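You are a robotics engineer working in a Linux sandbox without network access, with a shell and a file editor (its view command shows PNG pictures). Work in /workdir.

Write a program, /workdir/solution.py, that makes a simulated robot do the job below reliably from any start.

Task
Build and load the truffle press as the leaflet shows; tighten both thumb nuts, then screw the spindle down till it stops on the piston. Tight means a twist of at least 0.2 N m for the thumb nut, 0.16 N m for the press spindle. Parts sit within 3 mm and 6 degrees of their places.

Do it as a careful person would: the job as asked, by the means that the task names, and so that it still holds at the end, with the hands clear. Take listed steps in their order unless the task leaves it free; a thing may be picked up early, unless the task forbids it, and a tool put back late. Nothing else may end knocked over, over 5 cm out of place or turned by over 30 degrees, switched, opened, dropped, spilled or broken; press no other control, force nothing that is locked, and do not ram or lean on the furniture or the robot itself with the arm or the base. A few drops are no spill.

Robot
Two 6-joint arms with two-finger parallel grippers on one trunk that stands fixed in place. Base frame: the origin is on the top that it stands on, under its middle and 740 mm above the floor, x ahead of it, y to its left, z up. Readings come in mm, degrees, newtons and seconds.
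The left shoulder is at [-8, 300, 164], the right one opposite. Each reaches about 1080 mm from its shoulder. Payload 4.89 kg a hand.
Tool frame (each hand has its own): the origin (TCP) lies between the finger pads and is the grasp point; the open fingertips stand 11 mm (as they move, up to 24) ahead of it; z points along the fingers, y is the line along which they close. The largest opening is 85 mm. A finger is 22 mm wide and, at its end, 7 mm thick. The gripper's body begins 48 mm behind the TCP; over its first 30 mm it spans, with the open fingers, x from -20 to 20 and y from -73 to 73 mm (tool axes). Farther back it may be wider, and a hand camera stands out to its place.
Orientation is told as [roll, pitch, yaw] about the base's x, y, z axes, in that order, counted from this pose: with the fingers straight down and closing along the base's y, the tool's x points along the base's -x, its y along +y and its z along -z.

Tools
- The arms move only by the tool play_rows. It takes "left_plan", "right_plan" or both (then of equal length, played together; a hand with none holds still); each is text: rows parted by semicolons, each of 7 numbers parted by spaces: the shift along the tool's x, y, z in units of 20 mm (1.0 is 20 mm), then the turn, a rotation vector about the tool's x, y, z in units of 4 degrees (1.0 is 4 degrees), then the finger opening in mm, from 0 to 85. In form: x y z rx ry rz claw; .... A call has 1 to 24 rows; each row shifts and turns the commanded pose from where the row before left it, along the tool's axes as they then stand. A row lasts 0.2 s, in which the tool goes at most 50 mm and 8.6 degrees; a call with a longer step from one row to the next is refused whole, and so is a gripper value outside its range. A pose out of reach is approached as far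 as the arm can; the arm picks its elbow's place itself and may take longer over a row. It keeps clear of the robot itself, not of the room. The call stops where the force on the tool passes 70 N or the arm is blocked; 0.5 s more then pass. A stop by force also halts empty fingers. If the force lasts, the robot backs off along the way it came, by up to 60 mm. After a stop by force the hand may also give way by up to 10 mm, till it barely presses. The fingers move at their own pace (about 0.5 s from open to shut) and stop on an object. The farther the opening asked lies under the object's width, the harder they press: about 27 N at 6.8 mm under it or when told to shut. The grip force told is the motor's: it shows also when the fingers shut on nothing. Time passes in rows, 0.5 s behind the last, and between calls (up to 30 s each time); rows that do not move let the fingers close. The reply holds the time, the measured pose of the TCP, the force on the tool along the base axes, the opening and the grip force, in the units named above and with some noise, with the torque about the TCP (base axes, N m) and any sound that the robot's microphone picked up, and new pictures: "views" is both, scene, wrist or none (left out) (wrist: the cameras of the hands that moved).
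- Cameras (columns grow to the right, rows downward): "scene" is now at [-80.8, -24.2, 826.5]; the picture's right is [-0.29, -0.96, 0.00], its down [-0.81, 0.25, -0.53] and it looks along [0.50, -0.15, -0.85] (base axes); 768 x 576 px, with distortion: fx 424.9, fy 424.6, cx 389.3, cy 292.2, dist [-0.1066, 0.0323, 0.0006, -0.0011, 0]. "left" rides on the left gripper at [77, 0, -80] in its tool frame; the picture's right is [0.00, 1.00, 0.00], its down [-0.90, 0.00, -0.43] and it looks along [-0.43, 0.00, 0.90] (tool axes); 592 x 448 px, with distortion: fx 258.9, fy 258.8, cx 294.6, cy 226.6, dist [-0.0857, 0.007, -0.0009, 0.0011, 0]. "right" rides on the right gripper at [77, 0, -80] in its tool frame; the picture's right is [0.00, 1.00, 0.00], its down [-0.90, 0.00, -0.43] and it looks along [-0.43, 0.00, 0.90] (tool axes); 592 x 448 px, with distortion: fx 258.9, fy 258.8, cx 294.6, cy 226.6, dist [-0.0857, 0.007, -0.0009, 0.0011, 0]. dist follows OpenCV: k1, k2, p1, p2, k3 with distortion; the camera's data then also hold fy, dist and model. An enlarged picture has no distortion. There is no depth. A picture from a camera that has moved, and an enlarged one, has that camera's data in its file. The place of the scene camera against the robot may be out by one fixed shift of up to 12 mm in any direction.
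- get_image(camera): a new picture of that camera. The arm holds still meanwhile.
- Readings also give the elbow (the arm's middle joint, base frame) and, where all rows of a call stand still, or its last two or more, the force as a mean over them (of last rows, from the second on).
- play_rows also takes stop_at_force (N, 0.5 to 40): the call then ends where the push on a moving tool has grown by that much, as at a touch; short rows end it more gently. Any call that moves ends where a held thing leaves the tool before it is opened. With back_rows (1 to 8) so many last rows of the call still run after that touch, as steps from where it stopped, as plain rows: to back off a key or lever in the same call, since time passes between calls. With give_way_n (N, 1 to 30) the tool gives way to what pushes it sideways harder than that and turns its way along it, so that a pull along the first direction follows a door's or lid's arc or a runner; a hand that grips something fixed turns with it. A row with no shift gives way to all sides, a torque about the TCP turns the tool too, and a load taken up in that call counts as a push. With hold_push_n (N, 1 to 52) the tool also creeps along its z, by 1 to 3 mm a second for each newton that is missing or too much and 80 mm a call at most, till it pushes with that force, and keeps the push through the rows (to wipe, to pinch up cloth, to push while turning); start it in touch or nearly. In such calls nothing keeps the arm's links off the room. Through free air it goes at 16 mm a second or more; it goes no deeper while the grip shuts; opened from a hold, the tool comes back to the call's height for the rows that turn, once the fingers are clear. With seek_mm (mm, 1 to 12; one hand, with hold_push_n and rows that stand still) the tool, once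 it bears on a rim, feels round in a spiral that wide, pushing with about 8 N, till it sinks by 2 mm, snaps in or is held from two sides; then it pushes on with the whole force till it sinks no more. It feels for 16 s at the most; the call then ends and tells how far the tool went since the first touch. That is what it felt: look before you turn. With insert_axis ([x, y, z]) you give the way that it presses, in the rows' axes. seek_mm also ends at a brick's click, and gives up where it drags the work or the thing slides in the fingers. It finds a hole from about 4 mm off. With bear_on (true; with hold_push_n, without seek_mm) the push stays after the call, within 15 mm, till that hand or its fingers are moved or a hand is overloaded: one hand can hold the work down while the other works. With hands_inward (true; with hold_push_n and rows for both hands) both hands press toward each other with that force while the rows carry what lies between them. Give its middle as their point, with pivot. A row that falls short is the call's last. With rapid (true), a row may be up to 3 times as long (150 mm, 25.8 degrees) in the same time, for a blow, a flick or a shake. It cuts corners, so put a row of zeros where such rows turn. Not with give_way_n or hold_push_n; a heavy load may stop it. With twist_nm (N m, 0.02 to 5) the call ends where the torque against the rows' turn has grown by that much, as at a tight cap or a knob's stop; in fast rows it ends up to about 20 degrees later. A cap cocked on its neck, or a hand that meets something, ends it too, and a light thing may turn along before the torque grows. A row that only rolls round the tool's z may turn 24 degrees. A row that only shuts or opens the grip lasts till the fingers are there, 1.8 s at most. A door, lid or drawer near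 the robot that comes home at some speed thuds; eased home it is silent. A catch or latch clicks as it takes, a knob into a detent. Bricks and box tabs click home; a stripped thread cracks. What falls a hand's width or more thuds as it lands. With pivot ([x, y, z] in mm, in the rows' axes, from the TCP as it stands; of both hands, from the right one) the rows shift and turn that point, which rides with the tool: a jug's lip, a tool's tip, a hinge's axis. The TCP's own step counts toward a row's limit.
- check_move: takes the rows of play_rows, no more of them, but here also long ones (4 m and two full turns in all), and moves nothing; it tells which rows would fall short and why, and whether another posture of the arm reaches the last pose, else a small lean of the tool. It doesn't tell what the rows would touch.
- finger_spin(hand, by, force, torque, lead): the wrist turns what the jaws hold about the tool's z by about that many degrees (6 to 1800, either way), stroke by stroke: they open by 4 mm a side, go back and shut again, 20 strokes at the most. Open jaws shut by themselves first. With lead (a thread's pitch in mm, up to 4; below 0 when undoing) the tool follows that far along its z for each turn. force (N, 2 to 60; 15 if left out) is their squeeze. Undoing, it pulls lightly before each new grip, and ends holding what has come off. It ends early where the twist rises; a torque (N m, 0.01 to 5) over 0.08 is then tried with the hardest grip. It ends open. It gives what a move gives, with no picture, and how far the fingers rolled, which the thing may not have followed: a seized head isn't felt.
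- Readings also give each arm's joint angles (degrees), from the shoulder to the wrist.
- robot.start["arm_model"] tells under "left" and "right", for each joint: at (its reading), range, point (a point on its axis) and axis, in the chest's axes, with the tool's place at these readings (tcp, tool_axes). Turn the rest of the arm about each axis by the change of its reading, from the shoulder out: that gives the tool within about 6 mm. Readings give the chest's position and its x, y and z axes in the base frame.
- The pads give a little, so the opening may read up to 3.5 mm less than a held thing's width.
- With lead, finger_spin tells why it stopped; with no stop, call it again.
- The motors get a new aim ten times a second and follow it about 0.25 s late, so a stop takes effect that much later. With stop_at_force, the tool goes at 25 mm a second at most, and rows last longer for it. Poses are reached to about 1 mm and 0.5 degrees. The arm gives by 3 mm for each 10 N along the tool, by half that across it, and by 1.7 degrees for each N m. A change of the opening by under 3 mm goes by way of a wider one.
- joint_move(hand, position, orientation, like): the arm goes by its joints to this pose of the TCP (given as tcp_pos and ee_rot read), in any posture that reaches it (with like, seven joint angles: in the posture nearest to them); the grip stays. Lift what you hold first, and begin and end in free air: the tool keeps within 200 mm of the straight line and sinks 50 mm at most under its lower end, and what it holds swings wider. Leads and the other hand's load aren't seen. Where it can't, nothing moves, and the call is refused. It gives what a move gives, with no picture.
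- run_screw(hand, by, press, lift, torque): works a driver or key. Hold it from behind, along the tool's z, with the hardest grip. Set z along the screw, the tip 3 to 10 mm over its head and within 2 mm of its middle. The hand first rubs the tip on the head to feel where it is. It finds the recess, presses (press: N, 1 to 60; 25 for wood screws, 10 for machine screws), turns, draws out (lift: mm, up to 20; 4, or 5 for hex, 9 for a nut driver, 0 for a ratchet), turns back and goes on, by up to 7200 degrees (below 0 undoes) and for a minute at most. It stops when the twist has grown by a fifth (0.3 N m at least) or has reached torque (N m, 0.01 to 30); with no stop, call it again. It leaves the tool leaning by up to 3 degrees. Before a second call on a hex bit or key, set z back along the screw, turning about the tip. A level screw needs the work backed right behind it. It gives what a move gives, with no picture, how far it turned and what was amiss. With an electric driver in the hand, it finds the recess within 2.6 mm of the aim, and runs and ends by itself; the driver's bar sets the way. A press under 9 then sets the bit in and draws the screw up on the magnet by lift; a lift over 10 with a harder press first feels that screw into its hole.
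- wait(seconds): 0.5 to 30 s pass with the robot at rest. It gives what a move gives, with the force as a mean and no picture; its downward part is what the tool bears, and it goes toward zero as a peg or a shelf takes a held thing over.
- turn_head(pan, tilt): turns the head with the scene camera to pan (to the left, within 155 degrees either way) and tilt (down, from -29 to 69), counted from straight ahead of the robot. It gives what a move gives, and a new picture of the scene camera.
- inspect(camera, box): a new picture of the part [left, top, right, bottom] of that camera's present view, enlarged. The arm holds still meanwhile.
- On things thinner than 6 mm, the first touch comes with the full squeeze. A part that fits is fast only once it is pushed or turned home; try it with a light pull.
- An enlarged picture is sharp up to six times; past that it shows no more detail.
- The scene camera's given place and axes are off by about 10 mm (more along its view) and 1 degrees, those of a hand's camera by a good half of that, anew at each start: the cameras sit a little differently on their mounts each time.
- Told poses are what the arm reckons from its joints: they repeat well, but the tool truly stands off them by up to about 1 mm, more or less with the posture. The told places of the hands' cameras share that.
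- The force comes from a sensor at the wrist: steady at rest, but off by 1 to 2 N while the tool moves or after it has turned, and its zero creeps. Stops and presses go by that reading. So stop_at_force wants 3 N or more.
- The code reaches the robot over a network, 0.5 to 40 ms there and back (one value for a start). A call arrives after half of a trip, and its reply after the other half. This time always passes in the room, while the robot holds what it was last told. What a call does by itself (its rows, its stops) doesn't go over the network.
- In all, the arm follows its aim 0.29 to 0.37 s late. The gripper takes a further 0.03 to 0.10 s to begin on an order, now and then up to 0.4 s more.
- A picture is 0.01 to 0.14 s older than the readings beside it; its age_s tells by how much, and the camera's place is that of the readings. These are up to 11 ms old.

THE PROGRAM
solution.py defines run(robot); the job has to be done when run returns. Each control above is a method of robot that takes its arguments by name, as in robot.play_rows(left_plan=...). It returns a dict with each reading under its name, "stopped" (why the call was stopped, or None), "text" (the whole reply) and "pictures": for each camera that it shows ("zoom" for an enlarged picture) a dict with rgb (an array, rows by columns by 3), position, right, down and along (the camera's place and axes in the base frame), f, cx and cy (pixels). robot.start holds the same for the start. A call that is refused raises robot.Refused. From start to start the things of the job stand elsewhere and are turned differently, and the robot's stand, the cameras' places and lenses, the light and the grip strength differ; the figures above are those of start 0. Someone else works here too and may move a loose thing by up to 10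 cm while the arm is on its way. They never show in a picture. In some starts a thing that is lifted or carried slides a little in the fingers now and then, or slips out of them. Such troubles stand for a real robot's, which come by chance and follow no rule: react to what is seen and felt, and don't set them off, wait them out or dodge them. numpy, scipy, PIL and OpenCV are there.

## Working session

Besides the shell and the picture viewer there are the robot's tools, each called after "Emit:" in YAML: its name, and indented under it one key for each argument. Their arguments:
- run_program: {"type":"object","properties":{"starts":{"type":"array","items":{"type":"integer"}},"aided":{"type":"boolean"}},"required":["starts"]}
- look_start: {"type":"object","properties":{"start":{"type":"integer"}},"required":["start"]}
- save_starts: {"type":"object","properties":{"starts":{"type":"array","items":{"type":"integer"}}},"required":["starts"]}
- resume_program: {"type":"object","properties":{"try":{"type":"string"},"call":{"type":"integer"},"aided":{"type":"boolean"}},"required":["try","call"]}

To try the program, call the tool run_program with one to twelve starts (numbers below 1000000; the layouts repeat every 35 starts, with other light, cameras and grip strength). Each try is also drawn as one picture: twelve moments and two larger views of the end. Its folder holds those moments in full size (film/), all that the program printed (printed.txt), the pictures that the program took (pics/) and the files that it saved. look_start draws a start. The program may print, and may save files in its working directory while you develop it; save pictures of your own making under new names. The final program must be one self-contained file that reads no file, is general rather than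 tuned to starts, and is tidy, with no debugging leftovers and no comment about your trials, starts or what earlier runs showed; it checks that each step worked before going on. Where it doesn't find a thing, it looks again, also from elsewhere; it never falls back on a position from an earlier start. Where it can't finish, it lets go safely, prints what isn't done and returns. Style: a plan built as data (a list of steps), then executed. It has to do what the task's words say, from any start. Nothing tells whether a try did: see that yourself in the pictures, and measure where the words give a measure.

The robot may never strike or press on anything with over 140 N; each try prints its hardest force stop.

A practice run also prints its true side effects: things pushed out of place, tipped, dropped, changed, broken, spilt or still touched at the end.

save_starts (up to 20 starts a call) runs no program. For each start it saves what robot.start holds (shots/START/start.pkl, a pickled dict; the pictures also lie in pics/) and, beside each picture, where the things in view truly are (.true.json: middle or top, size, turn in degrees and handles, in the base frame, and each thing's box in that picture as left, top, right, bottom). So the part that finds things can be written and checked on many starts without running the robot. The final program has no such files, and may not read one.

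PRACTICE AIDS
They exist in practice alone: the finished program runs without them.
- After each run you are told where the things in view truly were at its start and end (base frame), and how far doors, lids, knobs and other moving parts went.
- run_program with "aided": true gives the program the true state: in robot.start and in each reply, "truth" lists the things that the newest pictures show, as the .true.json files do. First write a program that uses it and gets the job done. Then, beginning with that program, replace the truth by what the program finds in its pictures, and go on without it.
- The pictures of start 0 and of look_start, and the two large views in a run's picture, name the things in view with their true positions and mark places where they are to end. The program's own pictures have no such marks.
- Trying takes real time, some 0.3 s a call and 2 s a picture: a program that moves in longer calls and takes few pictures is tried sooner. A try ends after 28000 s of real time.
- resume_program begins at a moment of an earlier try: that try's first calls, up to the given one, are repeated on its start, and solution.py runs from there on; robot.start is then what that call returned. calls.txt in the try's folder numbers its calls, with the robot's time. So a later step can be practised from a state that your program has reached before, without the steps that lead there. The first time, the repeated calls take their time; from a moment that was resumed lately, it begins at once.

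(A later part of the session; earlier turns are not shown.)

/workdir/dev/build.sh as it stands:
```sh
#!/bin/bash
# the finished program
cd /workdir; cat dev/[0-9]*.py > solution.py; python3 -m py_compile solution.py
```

```bash
cd /workdir; dev/build.sh; sed -n 1,560p solution.py
```

```text
"""Build and load the truffle press.

The right hand does the work.  Its camera finds the parts by fitting their edges, every
part is measured again in the fingers, and every fit is felt with the wrist's force sensor.
Lengths are in mm, angles in degrees, forces in N.  A pose is a 4 x 4 matrix.
"""
import copy
import itertools
from collections import namedtuple
from functools import lru_cache

import cv2
import numpy as np
from numpy.linalg import inv as inverse
from scipy import ndimage
from scipy.spatial.transform import Rotation


class Trouble(Exception):
    """A step did not work as it should."""


# ---------------------------------------------------------------- poses

UP = np.array([0.0, 0.0, 1.0])
FINGERS_DOWN = np.diag([-1.0, 1.0, -1.0, 1.0])


def shift(x=0.0, y=0.0, z=0.0):
    pose = np.eye(4)
    pose[:3, 3] = x, y, z
    return pose


def turn(x=0.0, y=0.0, z=0.0):
    """The turn by this rotation vector."""
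    pose = np.eye(4)
    pose[:3, :3] = cv2.Rodrigues(np.radians([x, y, z]))[0]
    return pose


def step(six):
    """A shift and then a turn, given as six numbers."""
    pose = turn(*six[3:])
    pose[:3, 3] = six[:3]
    return pose


def difference(a, b):
    """The six numbers of the step from pose a to pose b, in a's axes."""
    change = inverse(a) @ b
    return np.r_[change[:3, 3], Rotation.from_matrix(change[:3, :3]).as_rotvec(degrees=True)]


def apply(pose, points):
    return np.asarray(points, float) @ pose[:3, :3].T + pose[:3, 3]


def origin(pose):
    return pose[:3, 3].copy()


def heading(pose):
    return np.degrees(np.arctan2(pose[1, 0], pose[0, 0]))


def lean(pose):
    """How far the pose's z axis is off the upright."""
    return np.degrees(np.arccos(np.clip(pose[2, 2], -1, 1)))


def wrap(angle):
    return (angle + 180) % 360 - 180


def length(vectors):
    return np.linalg.norm(vectors, axis=-1)


def unit(vectors):
    return vectors / np.maximum(length(vectors), 1e-9)[..., None]


def around(count):
    """Evenly spread level unit vectors."""
    angle = np.arange(count) * 2 * np.pi / count
    return np.c_[np.cos(angle), np.sin(angle), np.zeros(count)]


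def between(a, b, most=45.0, most_turn=8.0):
    """Poses on the straight way from a to b, in steps no longer than given."""
    change = difference(a, b)
    count = int(np.ceil(max(length(change[:3]) / most, length(change[3:]) / most_turn, 1e-6)))
    return [a @ step(change * (i + 1) / count) for i in range(count)]


# ---------------------------------------------------------------- shapes

def tube(z0, z1, outer, inner=0.0, x=0.0):
    return [x, 0.0, 0.0, 0.0, outer, inner if inner else -1e3, z0, z1]


def block(z0, z1, half_x, half_y, x=0.0, y=0.0):
    return [x, y, half_x, half_y, 0.0, -1e3, z0, z1]


def ring(z, radius, x=0.0, fillet=0.0):
    """Edge elements (point, tangent, fillet radius) along a level circle."""
    out = around(max(16, int(radius * 3)))
    return rounded(radius * out + [x, 0, z], np.cross(UP, out), fillet)


def line(a, b, fillet=0.0):
    """Edge elements along a line; with a fillet, the outline of a rod round that line."""
    a, b = np.array(a, float), np.array(b, float)
    points = np.linspace(a, b, max(3, int(length(b - a) / 2.5)))
    return rounded(points, np.tile(unit(b - a), (len(points), 1)), fillet)


def rounded(points, tangents, fillet):
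    sides = (fillet, -fillet) if fillet else (0.0,)
    return np.vstack([np.c_[points, tangents, np.full(len(points), side)] for side in sides])


def rectangle(z, half_x, half_y, fillet=0.0):
    return np.vstack([line((-half_x + 3, s * half_y, z), (half_x - 3, s * half_y, z), fillet) for s in (-1, 1)]
                     + [line((s * half_x, -half_y + 3, z), (s * half_x, half_y - 3, z), fillet) for s in (-1, 1)])


def contours(x, y, half_x, half_y, outer, inner, z0, z1):
    """All edges of one solid."""
    if not outer:
        return np.vstack([rectangle(z, half_x, half_y) for z in (z0, z1)]) + [x, y, 0, 0, 0, 0, 0]
    rims = [ring(z, radius, x) for z in (z0, z1) for radius in (outer, inner) if radius > 0]
    return np.vstack(rims + [line((x, y, z0), (x, y, z1), outer)] * int(z1 - z0 > 8))


class Shape:
    """Upright solids for collisions and hiding, and the edges that show best from above and from below."""

    def __init__(self, solids, edges=(), colour=None, underside=()):
        self.solids, self.colour = np.array(solids, float), colour
        self.contours = np.vstack([contours(*solid) for solid in self.solids])
        self.edges, self.underside = (np.vstack(some) if len(some) else self.contours for some in (edges, underside))
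        self.height = self.solids[:, 7].max()
        self.pieces = [self.surface(*solid) for solid in self.solids]
        self.skin = np.vstack(self.pieces)
        self.middle = (self.skin.min(0) + self.skin.max(0)) / 2
        self.radius = length(self.skin - self.middle).max()
        self.belly = shift(z=self.solids[self.solids[:, 4].argmax(), 6:].mean())
        self.bore = self.solids[self.solids[:, 7].argmax(), 5]

    @staticmethod
    def surface(x, y, half_x, half_y, outer, inner, z0, z1, spacing=7.0):
        def spread(a, b):
            return np.linspace(a, b, int(np.ceil((b - a) / spacing)) + 1)
        if outer:
            rim = outer * around(max(8, int(6.3 * outer / spacing)))[:, :2]
            lid = np.vstack([r * around(8)[:, :2] for r in spread(max(inner, 0), outer)[:-1]])
        else:
            lid = np.array(list(itertools.product(spread(-half_x, half_x), spread(-half_y, half_y))))
            rim = lid[(np.abs(lid) > np.array([half_x, half_y]) - 1e-6).any(1)]
        layers = [(rim, z) for z in spread(z0, z1)] + [(lid, z0), (lid, z1)]
        return np.vstack([np.c_[flat + [x, y], np.full(len(flat), z)] for flat, z in layers])

    def distance(self, points):
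        """Signed distance of points, given in the shape's own frame."""
        x, y, half_x, half_y, outer, inner, z0, z1 = self.solids.T
        dx, dy = np.abs(points[..., :1] - x) - half_x, np.abs(points[..., 1:2] - y) - half_y
        out = np.hypot(np.maximum(dx, 0), np.maximum(dy, 0))
        side = np.maximum(out + np.minimum(np.maximum(dx, dy), 0) - outer, inner - out)
        end = np.maximum(z0 - points[..., 2:], points[..., 2:] - z1)
        return (np.hypot(np.maximum(side, 0), np.maximum(end, 0)) + np.minimum(np.maximum(side, end), 0)).min(-1)


class Thing:
    """A shape at a pose.  It is `seated` once it is part of the press, and `laid_down` halfway through a turning over."""

    def __init__(self, shape, pose, kind=None):
        self.shape, self.pose, self.kind = shape, pose, kind
        self.seated = self.laid_down = False

    @property
    def middle(self):
        return apply(self.pose, self.shape.middle)

    @property
    def skin(self):
        return apply(self.pose, self.shape.skin)

    def at(self, pose):
        return Thing(self.shape, pose, self.kind)

    def distance(self, points):
        return self.shape.distance(apply(inverse(self.pose), points))


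def standing(thing):
    return lean(thing.pose) < 20


def on_its_side(thing):
    return 20 <= lean(thing.pose) < 160


def on_edge(thing):
    return thing.kind in LONG and on_its_side(thing)


def turned_over(thing):
    return thing.at(thing.pose @ shift(z=thing.shape.height) @ turn(x=180))


POSTS = (-52.0, 52.0)

# Colours as log(red / green), log(blue / green) and log(green), each less that of the table's wood.
COLOURS = {"wood": (0, 0, 0), "green": (-0.55, 0.16, 0), "steel": (-0.21, 0.28, 0.4), "white": (-0.21, 0.26, 0.7),
           "brass": (-0.04, -0.26, 0), "brown": (0.02, 0.19, -0.55), "black": (-0.2, 0.25, -0.9),
           "beech": (0.01, -0.07, 0.1)}

SHAPES = {
    "frame": Shape(
        [block(0, 16, 80, 50), tube(16, 20, 35, 29.5)]
        + [tube(z0, z1, r, x=x) for x in POSTS for z0, z1, r in ((16, 56, 9), (56, 166, 6), (166, 190, 3))],
        [ring(20, 35), ring(20, 31), ring(16.4, 29), rectangle(13.5, 77.5, 47.5, 2.5)]
        + [ring(z, r, x) for x in POSTS for z, r in ((55.5, 8.7), (165.2, 5.8), (190, 2.2))], "green"),
    "cup": Shape(
        [tube(0, 26, 28, 25), tube(0, 4, 28)], [ring(26, 28), ring(26, 24.9), ring(4, 24.9)], "steel",
        [ring(0, 27), ring(1, 28)]),
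    "holder": Shape(
        [tube(0, 18, 31, 26), tube(0, 4, 31, 19)] + [tube(0, 14, 12, 6.5, x) for x in POSTS]
        + [block(0, 14, 7, 6, x) for x in (-36, 36)],
        [ring(18, 31), ring(18, 27.3), ring(4, 18.9)] + [ring(14, r, x) for x in POSTS for r in (12, 6.5)], "steel"),
    "die": Shape(
        [tube(0, 4, 25, 11), tube(0, 16, 16.5, 13.4)], [ring(16, 13.4), ring(16, 16.5), ring(4, 25)], "brass",
        [ring(0, 11), ring(0, 24), ring(1, 25)]),
    "barrel": Shape(
        [tube(0, 80, 25, 21)], [ring(80, 25), ring(80, 22.4), ring(78.5, 21)], "steel",
        [ring(1.2, 25), ring(0, 23.8), ring(0, 21)]),
    "roll": Shape(
        [tube(0, 58, 17.1), tube(4, 53.6, 19.3)],
        [ring(58, 17.1), ring(53.6, 19.5), ring(4, 19.4), line((0, 0, 4), (0, 0, 53), 19.5)], "brown"),
    "piston": Shape(
        [tube(0, 12, 20.4), tube(0, 24, 11)], [ring(24, 11), ring(12, 20.4), ring(2.8, 20.4)], "white",
        [ring(0, 17.8), ring(2.8, 20.4), ring(12, 20.4)]),
    "crossbar": Shape(
        [tube(0, 14, 15, 6.5)] + [tube(0, 14, 12, 3.4, x) for x in POSTS] + [block(0, 14, 16, 8, x) for x in (-28, 28)],
        [ring(14, 15), ring(14, 7.9), ring(12.5, 6.5)] + [ring(14, r, x) for x in POSTS for r in (12, 3.4)]
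        + [line((s * 16, y, 13.5), (s * 40, y, 13.5)) for s in (-1, 1) for y in (-7.8, 7.8)], "green",
        [ring(0, 15), ring(0, 6.5)] + [ring(z, r, x) for x in POSTS for z, r in ((0, 12), (0, 4.4), (1, 3.4))]
        + [line((s * 16, y, 0.5), (s * 40, y, 0.5)) for s in (-1, 1) for y in (-7.8, 7.8)]),
    "nut": Shape(
        [tube(5, 16, 13.8, 3.2), tube(0, 5, 9, 3.2)], [ring(16, 3.2), ring(16, 11.7), ring(13.7, 13.6)], "brass",
        [ring(0, 7.1), ring(0, 4.2), ring(0.9, 3.3), ring(4, 11.7), ring(6.3, 13.6)]),
    "spindle": Shape(
        [tube(0, 72, 6), tube(72, 78, 9.8), tube(78, 95, 23.6)],
        [ring(95, 21), ring(93, 23.2), ring(80.5, 23.2), ring(78, 21), ring(72, 9.8),
         line((0, 0, 81), (0, 0, 93), 23.4), line((0, 0, 72), (0, 0, 78), 9.8), line((0, 0, 5), (0, 0, 70), 5.4)], "black"),
    "stand": Shape([block(0, 4, 26, 26), tube(0, 40, 16, 6.5)], [ring(40, 16), ring(40, 6.5)], "beech"),
}
SHAPES["spindle"].contours = SHAPES["spindle"].underside = SHAPES["spindle"].edges
SHAPES["nut"].contours = np.vstack([SHAPES["nut"].edges, SHAPES["nut"].underside, line((0, 0, 6.3), (0, 0, 13.7), 13.6)])
LONG = ("frame", "holder", "crossbar")

FOOT = np.array([60.0, -420.0, 0.0])
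ROBOT_FEET = [Thing(Shape([tube(-20, 160, radius)]), shift(*place)) for place, radius in ((FOOT, 75), ((0, 0, 0), 50))]


def tip_ahead(opening):
    """How far the fingertips stand ahead of the TCP."""
    return np.interp(opening, (0, 20, 40, 60, 72, 85), (23.7, 23.6, 22.0, 18.7, 15.6, 11.0))


def hand(tool, opening):
    return Thing(gripper(round(opening)), tool)


@lru_cache(maxsize=None)
def gripper(opening):
    """The hand with its camera, in the tool frame, for an opening in whole mm."""
    tip, half = tip_ahead(opening), opening / 2
    knuckle = np.interp(opening, (0, 40, 85), (59, 65, 73))
    solids = [block(-98, -47, 20, 42), tube(-200, -98, 38), block(-120, -78, 12, 14, x=-41),
              block(-115, -79, 17, 14, x=80), block(-122, -97, 16, 8, x=52)]
    for side in (-1, 1):
        for z0, z1, half_x, y0, y1 in ((tip - 37, tip, 11, half, half + 7),
                                       (tip - 40, tip - 6, 11, half, half + 14),
                                       (tip - 62, tip - 39, 19, max(half - 10, 0), min(half + 36, knuckle)),
                                       (-100, tip - 60, 19, 20, knuckle)):
            solids.append(block(z0, z1, half_x, (y1 - y0) / 2, y=side * (y0 + y1) / 2))
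    return Shape(solids)


# ---------------------------------------------------------------- seeing

class Camera:
    """A camera: its told place on what carries it, and the step from there to its true one."""

    def __init__(self, picture, carrier):
        self.mount = inverse(carrier) @ told_pose(picture)
        self.error, self.calibrated = np.zeros(6), False


def told_pose(picture):
    left, _, right = np.linalg.svd(np.array([picture["right"], picture["down"], picture["along"]]).T)
    pose = shift(*picture["position"])
    pose[:3, :3] = left @ right
    return pose


class View:
    """One picture, with the pose of what carried the camera and the robot's parts that are in the way."""

    def __init__(self, picture, camera, carrier, in_the_way=()):
        self.makings = picture, camera, carrier, in_the_way
        self.camera, self.told, self.in_the_way = camera, carrier @ camera.mount, list(in_the_way)
        self.focal = np.array([picture["f"], picture.get("fy", picture["f"])])
        self.centre = np.array([picture["cx"], picture["cy"]])
        self.distortion = picture.get("dist")
        self.rgb = picture["rgb"]
        self.size = np.array(self.rgb.shape[1::-1])
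        gain = np.float32(110.0 / max(np.median(self.rgb.mean(2)), 50.0))
        self.image = cv2.GaussianBlur(self.rgb * gain, (0, 0), 0.7)
        self.tones = np.sqrt(440 * (self.image + 6))
        self.fields = {}

    @property
    def pose(self):
        return self.told @ step(self.camera.error)

    def project(self, points, pose=None):
        local = apply(inverse(self.pose if pose is None else pose), points)
        depth = np.maximum(local[..., 2], 1.0)
        x, y = local[..., 0] / depth, local[..., 1] / depth
        if self.distortion is not None:
            k1, k2, p1, p2 = self.distortion[:4]
            r2 = np.minimum(x * x + y * y, 3.5)
            radial = 1 + r2 * (k1 + r2 * k2)
            x, y = (x * radial + 2 * p1 * x * y + p2 * (r2 + 2 * x * x),
                    y * radial + 2 * p2 * x * y + p1 * (r2 + 2 * y * y))
        return np.stack([x, y], -1) * self.focal + self.centre

    def inside(self, pixels, margin=3.0):
        return ((pixels > margin) & (pixels < self.size - 1 - margin)).all(-1)

    def scale(self, point):
        """Millimetres per pixel at that point."""
        return max(apply(inverse(self.pose), point)[2], 1.0) / self.focal[0]

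    def field(self, blur):
        """Edge direction at each pixel as a doubled angle, of length near 1 on a clear edge."""
        blur = max(0.7, 2 ** (round(2 * np.log2(blur)) / 2))
        if blur not in self.fields:
            self.fields[blur] = edge_field(self.tones, blur)
        return self.fields[blur]


def sample(image, pixels, method=cv2.INTER_LINEAR):
    """Values of the image at an array (rows, columns, 2) of places."""
    return cv2.remap(image, pixels.astype(np.float32), None, method, borderMode=cv2.BORDER_REPLICATE)


def edge_field(image, blur):
    fine = max(0.5, blur / 2)
    smooth = cv2.GaussianBlur(image, (0, 0), fine)
    gx, gy = (cv2.Sobel(smooth, cv2.CV_32F, *order, scale=np.hypot(fine, 0.9) / 8) for order in ((1, 0), (0, 1)))
    xx, xy, yy = ((a * b).sum(2) for a, b in ((gx, gx), (gx, gy), (gy, gy)))
    tensor = cv2.GaussianBlur(np.dstack([xx - yy, 2 * xy, xx + yy]), (0, 0), blur * 0.7)
    return tensor[..., :2] / (tensor[..., 2:] + 60.0)


def hidden(points, eye, things):
    """Which points are hidden from the eye by any of the things."""
    rays = eye - points
    far = length(rays)
    rays = rays / far[:, None]
    blocked = np.zeros(len(points), bool)
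    for thing in things:
        towards = thing.middle - points
        along = (towards * rays).sum(1)
        half = np.sqrt(np.maximum(thing.shape.radius ** 2 - (towards ** 2).sum(1) + along ** 2, 0))
        first, last = np.maximum(along - half, 0.5), np.minimum(along + half, far - 25)
        test = np.flatnonzero((last > first) & ~blocked)
        depths = first[test, None] + (last - first)[test, None] * np.linspace(0, 1, 36) ** 1.4
        blocked[test] = (thing.distance(points[test, None] + depths[..., None] * rays[test, None]) < -0.8).any(1)
    return blocked


def facing_edges(thing, eye):
    """Points and tangents, in the thing's own frame, of its edges and outlines as seen from the eye."""
    shape, eye = thing.shape, apply(inverse(thing.pose), eye)
    edges = shape.edges if standing(thing) else shape.contours if on_its_side(thing) else shape.underside
    points, tangents, fillets = edges[:, :3], edges[:, 3:6], edges[:, 6]
    points = points + fillets[:, None] * unit(np.cross(tangents, eye - points))
    rays = unit(eye - points)
    keep = (shape.distance(points) > -0.9) & (length(np.cross(tangents, rays)) > 0.25)
    keep &= (fillets == 0) | (shape.distance(points - 6 * rays) > -0.8)
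    return points[keep], tangents[keep]


def outline(view, thing, others=()):
    """Those of the thing's edges that lie in the picture and are hidden by nothing."""
    points, tangents = facing_edges(thing, origin(view.pose))
    placed = apply(thing.pose, points)
    keep = view.inside(view.project(placed))
    keep[keep] = ~hidden(placed[keep], origin(view.pose), [thing, *view.in_the_way, *others])
    return points[keep], tangents[keep]


def image_normals(view, points, tangents):
    pixels = view.project(points)
    along = unit(view.project(points + 0.2 * tangents) - pixels)
    return pixels, np.stack([-along[..., 1], along[..., 0]], -1)


def thinned(rows, most):
    return rows[np.linspace(0, len(rows) - 1, min(most, len(rows))).astype(int)]


def search(view, thing, spans, spacing, others=(), about=None):
    """The thing at that pose, on a grid round its present one, at which the view shows its edges best.

    The spans are the grid's six half-widths in the axes of `about` (by default its own, at its middle).
    """
    about = thing.pose @ shift(*thing.shape.middle) if about is None else about
    points, tangents = (thinned(rows, 120) for rows in outline(view, thing, others))
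    if len(points) < 12:
        return thing
    turn_spacing = np.degrees(spacing / length(apply(thing.pose, points) - origin(about)).max())
    grid = np.array(list(itertools.product(*(np.arange(-int(span / gap), int(span / gap) + 1) * gap
                                             for span, gap in zip(spans, [spacing] * 3 + [turn_spacing] * 3)))))
    steps = np.tile(np.eye(4), (len(grid), 1, 1))
    steps[:, :3, :3], steps[:, :3, 3] = Rotation.from_rotvec(grid[:, 3:], degrees=True).as_matrix(), grid[:, :3]
    poses = about @ steps @ inverse(about) @ thing.pose
    scores = []
    for batch in np.array_split(poses, len(poses) // 2000 + 1):
        turned = batch[:, :3, :3].transpose(0, 2, 1)
        pixels, normals = image_normals(view, points @ turned + batch[:, None, :3, 3], tangents @ turned)
        field = sample(view.field(0.6 * spacing / view.scale(thing.middle)), pixels)
        x, y = normals[..., 0], normals[..., 1]
        scores.append(((field[..., 0] * (x * x - y * y) + field[..., 1] * 2 * x * y) * view.inside(pixels)).mean(1))
    return thing.at(poses[np.concatenate(scores).argmax()])


Marks = namedtuple("Marks", "view points normals pixels scale weights")


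def trace(view, points, tangents, pose, reach):
    """Finds the picture's edge near each expected one, within `reach` mm."""
    scale = view.scale(apply(pose, points.mean(0)))
    pixels, normals = image_normals(view, apply(pose, points), tangents @ pose[:3, :3].T)
    width = max(reach / scale, 1.6)
    gap = max(0.5, width / 16)
    offsets = np.arange(-np.ceil(width / gap) - 2, np.ceil(width / gap) + 3) * gap
    along = np.stack([normals[:, 1], -normals[:, 0]], -1)
    profile = np.mean([sample(view.tones, (pixels + side * along)[:, None] + offsets[:, None] * normals[:, None],
                              cv2.INTER_CUBIC) for side in (-1.0, 0.0, 1.0)], 0)
    slope = length(profile[:, 2:] - profile[:, :-2]) / (2 * gap)
    before, here, after = slope[:, :-2], slope[:, 1:-1], slope[:, 2:]
    offsets = offsets[2:-2]
    merit = np.sqrt(here) * (here >= before) * (here >= after) * np.exp(-0.7 * (offsets / width) ** 2)
    best = np.arange(len(points)), merit.argmax(1)
    bend = np.minimum(before[best] - 2 * here[best] + after[best], -1e-6)
    found = offsets[best[1]] + gap * np.clip(0.5 * (before[best] - after[best]) / bend, -0.5, 0.5)
    weights = (merit[best] > 0) * here[best] ** 2 / (here[best] ** 2 + 30.0)
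    return Marks(view, points, normals, pixels + found[:, None] * normals, scale, weights)


def misses(marks, pose, camera_pose=None):
    """How far, in mm, the shape's edges at this pose lie from the traced ones."""
    return ((marks.view.project(apply(pose, marks.points), camera_pose) - marks.pixels) * marks.normals).sum(1) * marks.scale


def solve(residuals, start, spread, weights, noise, rounds=4):
    """Robust least squares; `spread` tells how far each unknown may be from zero (0: fixed)."""
    values, free = np.array(start, float), np.flatnonzero(spread)
    prior = np.diag(1 / np.asarray(spread, float)[free] ** 2)
    base = residuals(values)
    slopes = np.array([(residuals(values + 1e-3 * np.eye(len(values))[i]) - base) / 1e-3 for i in free]).T
    for _ in range(rounds):
        now = residuals(values)
        weighted = slopes.T * (weights / (noise ** 2 + now ** 2))
        values[free] -= np.linalg.solve(weighted @ slopes + prior, weighted @ now + prior @ values[free])
    return values


Fit = namedtuple("Fit", "pose support marks")


def fit(views, thing, spread, others=(), about=None, start=None, reaches=(1.4, 0.8, 0.5)):
    """Draws the thing on to the edges in the views, beginning at the pose `start`.

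    `spread` is how far it may be from its present pose, as six numbers in the axes of `about`.
    The support is the share of its visible edges that the views show where they should be.
    """
    about = thing.pose @ shift(*thing.shape.middle) if about is None else about
    start, own = thing.pose if start is None else start, inverse(about) @ thing.pose
    values = difference(about, start @ inverse(own)) * (np.asarray(spread) > 0)
    outlines = [(view, *outline(view, thing.at(start), others)) for view in views]
    outlines = [entry for entry in outlines if len(entry[1]) >= 12]
    if not outlines:
        return Fit(start, 0.0, [])
    for reach in reaches:
        marks = [trace(*entry, about @ step(values) @ own, reach) for entry in outlines]
        noise = np.concatenate([np.full(len(m.points), np.hypot(reach / 4, m.scale / 4)) for m in marks])
        weights = np.concatenate([m.weights for m in marks])
        values = solve(lambda v: np.concatenate([misses(m, about @ step(v) @ own) for m in marks]),
                       values, spread, weights / 4, noise)
    pose = about @ step(values) @ own
    close = np.concatenate([np.abs(misses(m, pose)) < 0.35 + 0.4 * m.scale for m in marks])
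    return Fit(pose, float((weights * close).mean()), marks)


def locate(view, thing, leeway, others=(), about=None):
    """The better of two fits: from near the thing's pose, and from the best pose within the leeway."""
    starts = (search(view, near, np.minimum(leeway, (1.7, 1.7, 1.7, 3, 3, 2)), 0.8, others, about)
              for near in (thing, search(view, thing, leeway, 1.6, others, about)))
    fits = [fit([view], thing, leeway, others, about, start.pose) for start in starts]
    return max(fits, key=lambda found: found.support)


def calibrate(camera, sightings):
    """Finds the camera's error from (pose, marks) of upright things, each seen from several sides."""
    def placed(values, i):
        x, y, angle = values[6 + 3 * i:9 + 3 * i]
        return sightings[i][0] @ step([x, y, 0, 0, 0, angle])

    def residuals(values):
        error = step(values[:6])
        return np.concatenate([misses(m, placed(values, i), m.view.told @ error)
                               for i, (_, marks) in enumerate(sightings) for m in marks])
    every = [m for _, marks in sightings for m in marks]
    noise = np.concatenate([np.full(len(m.points), np.hypot(0.25, m.scale / 4)) for m in every])
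    values = np.r_[camera.error, np.zeros(3 * len(sightings))]
    for looseness in (12, 4, 1):
        values = solve(residuals, values, [6, 6, 12, 0.6, 0.6, 0.6] + [20, 20, 10] * len(sightings),
                       np.concatenate([m.weights for m in every]) / 8, noise * looseness)
    camera.error = values[:6]
    return [placed(values, i) for i in range(len(sightings))]


# ---------------------------------------------------------------- finding things on the table

CORNER, CELL, CELLS = np.array([-100.0, -840.0]), 2.0, (440, 560)
WINDOW = 560.0
TALLEST = 280.0


def cells_of(points):
    """The rows and the columns of the cells that these points lie in."""
    cells = np.clip(np.round((points[..., :2] - CORNER) / CELL).astype(int), 0, np.subtract(CELLS, 1))
    return cells[..., 0], cells[..., 1]


def silhouette(view, things, margin):
    """1 where the picture shows one of these things, with a margin in pixels; else 0."""
    mask = np.zeros(view.size[::-1], np.float32)
    for thing in things:
        for piece in thing.shape.pieces:
            points = apply(thing.pose, piece)
```

```bash
cd /workdir; sed -n 560,1000p solution.py
```

```text
            points = apply(thing.pose, piece)
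            rays = points - origin(view.pose)
            points = points[rays @ view.pose[:3, 2] > np.maximum(0.3 * length(rays), 25)]
            if len(points):
                cv2.fillConvexPoly(mask, cv2.convexHull(np.round(view.project(points)).astype(np.int32)), 1.0)
    return cv2.dilate(mask, np.ones((2 * margin + 1,) * 2))


def tints(image):
    """Colours in the form of COLOURS, with the wood's not yet taken off."""
    red, green, blue = np.moveaxis(np.log(image + 3), -1, 0)
    return np.stack([red - green, blue - green, green], -1)


def wood_tint(views):
    """The colour of the table: the middle one of all that the views show in front of the arm."""
    points = np.mgrid[150:580:8, -500:0:8, 0:1].reshape(3, -1).T
    colours = []
    for view in views:
        pixels = view.project(points)
        colours.append(sample(view.image, pixels[None])[0][view.inside(pixels)])
    return np.median(tints(np.vstack(colours)), 0)


def likeness(tint, colour):
    """From 0 to 1, how much each of these tints is like the colour."""
    spread = (0.09, 0.11, 0.8 if colour == "wood" else 0.55)
    return np.exp(-0.5 * (((tint - np.float32(COLOURS[colour])) / np.float32(spread)) ** 2).sum(-1))


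@lru_cache(maxsize=None)
def top_faces(shape, tilt):
    """Points well inside the faces that show from above when the shape lies tipped by that much."""
    pose = resting(shape, tilt, 0)
    line, back = np.arange(-shape.radius, shape.radius, 1.5), inverse(pose)
    points = np.stack(np.broadcast_arrays(line[:, None], line, 2 * shape.radius), -1)
    for _ in range(30):
        gap = shape.distance(apply(back, points))
        points[..., 2] -= np.clip(gap, 0, 30)
    height = np.where(gap < 0.3, points[..., 2], -99)
    even = ndimage.maximum_filter(height, 3) - ndimage.minimum_filter(height, 3) < 4
    return apply(back, thinned(points[even & (height > 0)], 37))


def resting(shape, tilt, yaw):
    """The pose of a shape that is tipped over by `tilt` and rests with its middle above the origin."""
    pose = turn(z=yaw) @ turn(x=tilt) @ shift(*-shape.middle)
    return shift(z=-apply(pose, shape.skin)[:, 2].min()) @ pose


class Overhead:
    """A view redrawn as if from straight above: a level at any height is a scaled copy of it."""

    def __init__(self, view, wood):
        self.view, self.eye = view, origin(view.pose)
        line = np.arange(-WINDOW, WINDOW, CELL)
        points = np.stack(np.broadcast_arrays(line[:, None] + self.eye[0], line + self.eye[1], 0.0), -1)
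        self.pixels, rays = np.float32(view.project(points)), unit(points - self.eye)
        seen = 1 - sample(silhouette(view, view.in_the_way, 7), self.pixels)
        seen *= view.inside(self.pixels, 7) & (rays @ view.pose[:3, 2] > 0.5) & (rays[..., 2] < -0.56)
        picture = sample(view.image, self.pixels)
        self.tint = np.float32(tints(picture) - wood)
        self.layers = {"seen": seen, "edges": edge_field(picture, 0.8) * seen[..., None]}

    def mark_colour(self, colour):
        """Adds the layer of the likeness to this colour."""
        self.layers["colour"] = likeness(self.tint, colour) * self.layers["seen"]

    def mark_open(self, things):
        """Adds the layer of those rays that meet nothing but the table or these things."""
        known = sample(silhouette(self.view, things, 3), self.pixels) > 0.5
        self.layers["open"] = ((likeness(self.tint, "wood") > 0.4) | known) * self.layers["seen"]

    def level(self, layer, height):
        """A layer as it would lie at that height."""
        scale = self.eye[2] / (self.eye[2] - height)
        x, y = ((CORNER - self.eye[:2]) * scale + WINDOW) / CELL
        return cv2.warpAffine(self.layers[layer], np.array([[scale, 0, y], [0, scale, x]]), CELLS[::-1],
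                              flags=cv2.INTER_LINEAR | cv2.WARP_INVERSE_MAP)


class Survey:
    """Several views of the table, joined level by level."""

    def __init__(self, views):
        wood = wood_tint(views)
        self.overheads = [Overhead(view, wood) for view in views]
        self.shares = {}

    def total(self, layer, height):
        return sum(view.level(layer, height) for view in self.overheads)

    def share(self, layer, height):
        """What the views agree on at this height, as a list of channels."""
        height = 2 * round(height / 2)
        if (layer, height) not in self.shares:
            count = self.total("seen", height) + 1
            self.shares[layer, height] = [channel / count for channel in cv2.split(self.total(layer, height))]
        return self.shares[layer, height]

    def gathered(self, layer, points, weights):
        """For each cell, the weighted mean of a layer at these points round it."""
        cells = np.round(points[:, :2] / CELL).astype(int)
        rim = np.abs(cells).max()
        rows, columns = np.subtract(CELLS, 2 * rim)
        total = np.zeros((rows, columns), np.float32)
        for (i, j), height, factors in zip(cells + rim, points[:, 2], weights / len(points)):
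            for channel, factor in zip(self.share(layer, height), factors):
                cv2.scaleAdd(channel[i:i + rows, j:j + columns], factor, total, total)
        return np.pad(total, rim)

    def on_the_table(self, things):
        """1 for the cells that have the table's wood or these things round them; less for the others."""
        for overhead in self.overheads:
            overhead.mark_open(things)
        return np.minimum(cv2.blur(self.share("open", 0)[0], (61, 61)) / 0.3, 1)

    def likely(self, kind, tilt, count, prospects=1.0, level=0):
        """The few best poses for such a thing at this tilt and level, by its edges and its colour: (score, thing)."""
        shape, eye = SHAPES[kind], 600 * UP
        thing = Thing(shape, resting(shape, tilt, 0), kind)
        points, tangents = facing_edges(thing, eye)
        flat = np.abs(tangents @ thing.pose[2, :3]) < 0.7
        edges = thinned(np.c_[points, tangents][flat & ~hidden(apply(thing.pose, points), eye, [thing])], 71)
        yaws = range(0, 360, 6) if tilt % 180 else range(0, 180, 5) if kind in LONG else [0]
        faces, self.shares = top_faces(shape, tilt), {}
        for overhead in self.overheads:
            overhead.mark_colour(shape.colour)
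        best, best_yaw = np.zeros(CELLS, np.float32), np.zeros(CELLS)
        for yaw in yaws:
            pose = shift(z=level) @ resting(shape, tilt, yaw)
            x, y = unit(edges[:, 3:] @ pose[:2, :3].T).T
            lines = self.gathered("edges", apply(pose, edges[:, :3]), np.c_[x * x - y * y, -2 * x * y])
            colour = self.gathered("colour", apply(pose, faces), np.ones((len(faces), 1)))
            score = np.sqrt(np.maximum(lines, 0) * colour) * prospects
            best_yaw[score > best] = yaw
            best = np.maximum(best, score)
        found = []
        for _ in range(count):
            _, score, _, (j, i) = cv2.minMaxLoc(best)
            place = shift(*CORNER + CELL * np.array([i, j]), level)
            found.append((score, thing.at(place @ resting(shape, tilt, best_yaw[i, j]))))
            cv2.circle(best, (j, i), 10, 0.0, -1)
        return found

    def skyline(self, things):
        """How high things other than these may stand in each cell: the lowest open level, and the highest filled one.

        The two differ for polished steel, whose sides mirror the wood.
        """
        for overhead in self.overheads:
            overhead.mark_open(things)
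        heights, tops, shut_below = np.full(CELLS, TALLEST, np.float32), np.zeros(CELLS, np.float32), 0
        for height in np.arange(0, TALLEST, 10):
            clear, seen = self.total("open", height), self.total("seen", height)
            shut_below += 0.4 * seen - clear
            heights[(clear > np.maximum(0.45 * seen, 0.9)) & (heights > height)] = height
            tops[(clear < 0.15 * seen) & (seen > 2.5) & (shut_below > 0)] = height + 10
        return cv2.dilate(cv2.medianBlur(heights, 3), np.ones((5, 5))), cv2.dilate(cv2.medianBlur(tops, 5), np.ones((9, 9)))


def with_surroundings(heights, tops):
    """Fills in what lies round the wood: leaflets that lean back beyond it, low things beside it, nothing behind it.

    Near these, the views end on them, and so every level looks filled.
    """
    free, x = heights < 15, CORNER[0] + CELL * np.arange(CELLS[0])[:, None]
    beyond = np.cumsum(free[::-1], 0)[::-1] == 0
    heights = np.where(beyond, 20 + 2.3 * CELL * np.cumsum(beyond, 0), heights)
    beside = CELL * ndimage.minimum_filter1d(free.sum(0), 9) < 150
    behind = x < np.where(beside, 180, 10)
    well_inside = CELL * ndimage.distance_transform_edt(~(beyond | beside | behind)) > 135
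    heights = np.maximum(heights, np.minimum(tops, 160) * well_inside)
    return np.float32(np.minimum(heights, np.select([behind, beside], [20, 90], np.inf)))


# ---------------------------------------------------------------- what is known of the table

# For each kind: how many there are, the least merit of a true find, and the tilts it can rest at, the usual one first.
KINDS = {
    "cup": (1, 0.22, (0, 90, 180)), "holder": (1, 0.25, (0, 180)), "die": (1, 0.16, (0, 180)),
    "barrel": (1, 0.21, (0, 90, 180)), "roll": (1, 0.11, (0, 90)), "piston": (1, 0.26, (0, 90, 128, 180)),
    "crossbar": (1, 0.15, (0, 90, 180)), "nut": (2, 0.15, (0, 90, 180)), "spindle": (1, 0.065, (77, 180)),
    "stand": (1, 0.2, (0,))}
ON_TABLE = (10, 10, 0, 0, 0, 10)

# Each hunt for what is still missing: whether at any tilt and on weaker signs, at which levels over the table,
# and how much a sign counts where foreign things stand.
HUNTS = [(False, (0,), 0.7), (True, (0,), 0.3)]
THOROUGH_HUNTS = [(True, (0, 4), 1.0), (True, (8, 16), 0.3)]


def freedom(thing, raised):
    """How far, in its own axes, a thing that lies loose, on the table or raised from it, may be from a rough pose."""
    yaw = 5 * (thing.kind in LONG)
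    if raised:
        return 5, 5, 6, 10, 10, yaw
    if on_its_side(thing):
        return 5, 1.5, 5, 6, 6, 0
    return (5, 5, 3, 8, 8, 0) if thing.kind == "roll" else (5, 5, 0, 0, 0, yaw)


def best_views(views, thing, count):
    """Those views that look at the thing most squarely and from above, with nothing of the arm in between."""
    def awkward(view):
        eye = origin(view.pose)
        return hidden(thing.middle[None], eye, view.in_the_way)[0] - unit(thing.middle - eye) @ (view.pose[:3, 2] - UP)
    return sorted(views, key=awkward)[:count]


def overlap(thing, others):
    apart = [(length(other.middle - thing.middle), other) for other in others]
    return any(far < 15 or other.distance(thinned(thing.skin, 200)).min() < -3
               for far, other in apart if far < other.shape.radius + thing.shape.radius)


class Bench:
    """The job's things as last seen, a skyline of everything else, and what has failed so far."""

    def __init__(self):
        self.things, self.heights, self.foreign = [], np.zeros(CELLS, np.float32), np.zeros(CELLS, bool)
        self.first_pictures, self.doubted_things, self.shunned_poses, self.kept_clear = [], [], [], []

    def find(self, kind, seated):
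        return [thing for thing in self.things if thing.kind == kind and thing.seated == seated]

    def but(self, thing):
        return [other for other in self.things if other is not thing]

    def without(self, things):
        """The bench as it would be with these things gone."""
        emptied = copy.copy(self)
        emptied.things = [thing for thing in self.things if thing not in things]
        return emptied

    @property
    def loose_parts(self):
        return [thing for thing in self.things if thing.kind in GRIPS and not thing.seated]

    @property
    def press(self):
        return [thing for thing in self.things if thing.seated]

    @property
    def frame(self):
        return self.find("frame", True)[0]

    def set_frame(self, pose):
        """Puts the frame at that pose, and all that is in it."""
        if not self.things:
            self.things = [Thing(SHAPES["frame"], pose, "frame")]
            self.things[0].seated = True
        if abs(wrap(heading(pose) - heading(self.frame.pose))) > 90:
            pose = pose @ turn(z=180)
        change = pose @ inverse(self.frame.pose)
        for thing in self.press:
            thing.pose = change @ thing.pose

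    def take_in(self, views, thorough):
        """Finds the frame and every loose thing anew; if thorough, also what lies on or among other things."""
        self.things, first = self.press, not views[0].camera.calibrated
        if first:
            self.calibrate_by_frame(views)
        survey = Survey(views)
        fits = []
        for pose in [self.frame.pose] + [thing.pose for _, thing in survey.likely("frame", 0, 2)]:
            self.set_frame(pose)
            fits.append(fit(best_views(views, self.frame, 5), self.frame, ON_TABLE, self.but(self.frame), reaches=(4, 2, 1)))
        self.set_frame(max(fits, key=lambda found: found.support).pose)
        for hunt in HUNTS + THOROUGH_HUNTS * thorough:
            self.gather(survey, views, *hunt)
        if first:
            views[0].camera.calibrated = self.calibrate(views, 0) > 5
        self.heights = with_surroundings(*survey.skyline(self.things))
        if not self.foreign.any() and not any(map(self.missing, GRIPS)):
            self.note_foreign(views)

    def note_foreign(self, views):
        """Notes where things stand that are no part of the job, so that none is taken for a lost part later."""
        taken = cv2.erode(cv2.dilate(np.uint8(self.heights > 25), np.ones((13, 13))), np.ones((5, 5)))
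        for middle, radius in [(thing.middle, 44) for thing in self.things] + [(foot.middle, 140) for foot in ROBOT_FEET]:
            cv2.circle(taken, np.int32(cells_of(middle)[::-1]).tolist(), int(radius / CELL), 0, -1)
        self.foreign, self.first_pictures = taken > 0, [view.makings for view in views]

    def missing(self, kind):
        return KINDS[kind][0] - sum(thing.kind == kind for thing in self.things)

    def gather(self, survey, views, lost, levels, among_foreign):
        """Adds the things that are still missing, the surest finds first."""
        finds, prospects = [], survey.on_the_table(self.press) * np.float32(np.where(self.foreign, among_foreign, 1))
        for kind, (_, least, tilts) in KINDS.items():
            for tilt, level in itertools.product(tilts[:None if lost else 1], levels if self.missing(kind) else ()):
                for score, thing in survey.likely(kind, tilt, self.missing(kind) + 3, prospects, level):
                    if score > least and not overlap(thing, ROBOT_FEET + ([] if level else self.things)):
                        found = self.refine(views, thing, level)
                        thing = thing.at(found.pose)
                        finds.append((score * (found.support - self.shown_before(thing)) * self.trust(thing), thing))
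        for merit, thing in sorted(finds, key=lambda entry: -entry[0]):
            sure = merit > KINDS[thing.kind][1] * (0.75 if lost else 1)
            if sure and self.missing(thing.kind) and not overlap(thing, self.things):
                self.things.append(thing)

    def refine(self, views, thing, level):
        return fit(best_views(views, thing, 4), thing, freedom(thing, level), self.press,
                   thing.pose @ thing.shape.belly, reaches=(3, 1.6, 1))

    def shown_before(self, thing):
        """For a find among the foreign things: the share of its edges that they alone showed there at first."""
        if not self.foreign[cells_of(thing.middle)]:
            return 0.0
        return self.refine([View(*makings) for makings in self.first_pictures], thing, 0).support

    def doubt(self, thing):
        self.doubted_things.append(thing.at(thing.pose))

    def trust(self, thing):
        """Less than 1 where such a thing has already been sought in vain."""
        return 0.85 ** sum(other.kind == thing.kind and length(other.middle - thing.middle) < 25
                           for other in self.doubted_things)

    def mishaps_at(self, thing):
        return sum(length(pose[:2, 3] - thing.middle[:2]) < 60 for pose in self.shunned_poses)

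    def calibrate_by_frame(self, views):
        """Closes in on the frame's place and the camera's error together, from one likely place after another."""
        self.things, guesses = self.press, [guess.pose for _, guess in Survey(views).likely("frame", 0, 5)]
        for pose in guesses:
            views[0].camera.error = np.zeros(6)
            self.set_frame(pose)
            if all(self.calibrate(views, span) for span in (36, 18, 8)):
                return
        self.set_frame(guesses[0])
        raise Trouble("the frame is not to be seen")

    def calibrate(self, views, span):
        """Finds how the camera truly sits from the things that stand flat, each sought `span` mm round its place.

        Tells how many things it went by.
        """
        sightings, spacing = [], max(span / 9, 2.0)
        spread = np.maximum(ON_TABLE, (span, span, span, span / 12, span / 12, 0))
        for thing in self.things:
            if thing.kind == "frame" or not thing.seated and lean(thing.pose) < 0.1 and thing.kind != "roll":
                fits = [fit([view], thing, spread, self.but(thing), reaches=(spacing, 1.2, 0.8),
                            start=search(view, thing, (span, span, 0.8 * span, 0, 0, span / 4), spacing).pose)
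                        for view in best_views(views, thing, 8)]
                marks = [found.marks[0] for found in fits if found.support > 0.35]
                if len(marks) > 1:
                    sightings.append((thing, marks))
        if not sightings:
            return 0
        poses = calibrate(views[0].camera, [(thing.pose, marks) for thing, marks in sightings])
        for (thing, _), pose in zip(sightings, poses):
            if thing.seated:
                self.set_frame(pose)
            else:
                thing.pose = pose
        return len(sightings)

    def skyline(self, points):
        return self.heights[cells_of(points)]

    def block(self, thing):
        """Notes that something unseen stands where this thing would."""
        self.heights[cells_of(thing.skin)] = np.maximum(self.heights[cells_of(thing.skin)], 60)

    def gaps(self, thing):
        """For each cell of the table, how far it is to anything other than this thing."""
        free = np.uint8(self.heights < 15)
        for other in self.but(thing) + ROBOT_FEET + self.kept_clear:
            for piece in other.shape.pieces:
                cv2.fillConvexPoly(free, cv2.convexHull(np.int32(np.c_[cells_of(apply(other.pose, piece))[::-1]])), 0)
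        return CELL * cv2.distanceTransform(free, cv2.DIST_L2, 5)

# ---------------------------------------------------------------- the right arm's build

SHOULDER_HEIGHT, UPPER_ARM, FOREARM, SIDESTEP, WRIST, HAND = 164.0, 425.0, 392.0, 134.0, 100.0, 242.0
TURRET, HOUSING = Shape([tube(0, 232, 63)]), Shape([tube(0, 207, 63)])


def wrist_turn(swing, pitch, bend, roll):
    return turn(z=swing) @ turn(y=pitch) @ turn(x=90 - bend) @ turn(z=-roll) @ FINGERS_DOWN


def posture(pose):
    """A tool pose as swing of the arm, reach of the wrist, height of the TCP and three wrist angles.

    Straight lines in these numbers lead round the arm's foot and keep the wrist within its ranges.
    """
    x, y, _ = origin(pose) - HAND * pose[:3, 2] - FOOT
    reach = np.sqrt(max(x * x + y * y - SIDESTEP ** 2, 0.0))
    swing = np.degrees(np.arctan2(y, x) - np.arctan2(SIDESTEP, reach))
    out, side, up = (turn(z=-swing) @ pose)[:3, 2]
    pitch, bend = np.degrees(np.arctan2(-out, -up)), np.degrees(np.arccos(np.clip(side, -1, 1)))
    roll = heading(inverse(wrist_turn(swing, pitch, bend, 0)) @ pose)
    return np.array([swing, reach, pose[2, 3], pitch, bend, roll])


def tool_pose(numbers):
    swing, reach, height, pitch, bend, roll = numbers
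    pose = wrist_turn(swing, pitch, bend, roll)
    pose[:3, 3] = FOOT + apply(turn(z=swing), [reach, SIDESTEP, 0]) + HAND * pose[:3, 2]
    pose[2, 3] = height
    return pose


def limbs(pose):
    """The joint angles for a tool pose, and the arm's pieces as ends and radii of capsules."""
    swing, reach, height, pitch, bend, roll = posture(pose)
    level = height - HAND * pose[2, 2]
    link = np.array([np.cos(np.radians(pitch)), 0, -np.sin(np.radians(pitch))])
    shoulder, wrist = np.array([0, 0, SHOULDER_HEIGHT]), np.array([reach, 0, level]) - WRIST * link
    span = length(wrist - shoulder)
    fold = np.arccos(np.clip((span ** 2 - UPPER_ARM ** 2 - FOREARM ** 2) / (2 * UPPER_ARM * FOREARM), -1, 1))
    rise = (np.arctan2(wrist[0], wrist[2] - SHOULDER_HEIGHT)
            - np.arctan2(FOREARM * np.sin(fold), UPPER_ARM + FOREARM * np.cos(fold)))
    elbow = shoulder + UPPER_ARM * np.array([np.sin(rise), 0, np.cos(rise)])
    side, fingers = np.array([0.0, 1.0, 0.0]), (turn(z=-swing) @ pose)[:3, 2]
    centre = wrist + WRIST * link + SIDESTEP * side
    ends = np.array([
        [[0, 0, 0], shoulder],
        [shoulder, shoulder + 150 * side],
        [shoulder + 138 * side, elbow + 138 * side],
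        [elbow + 7 * side, wrist + 7 * side],
        [wrist, wrist + SIDESTEP * side],
        [wrist + SIDESTEP * side - 15 * link, centre],
        [centre - 15 * fingers, centre + 105 * fingers]])
    rise, fold = np.degrees([rise, fold])
    joints = np.array([swing, rise, fold, rise + fold - pitch, bend, roll])
    return joints, FOOT + apply(turn(z=swing), ends)


def shoulder(pose):
    """The arm's turret and the housing across it, as they stand for a tool pose."""
    swung = shift(*FOOT) @ turn(z=posture(pose)[0])
    return [Thing(TURRET, swung), Thing(HOUSING, swung @ shift(z=SHOULDER_HEIGHT) @ turn(x=-90))]


def sweep(a, b):
    """Poses half a row apart that lead from a to b round the arm's foot."""
    first, last = posture(a), posture(b)
```

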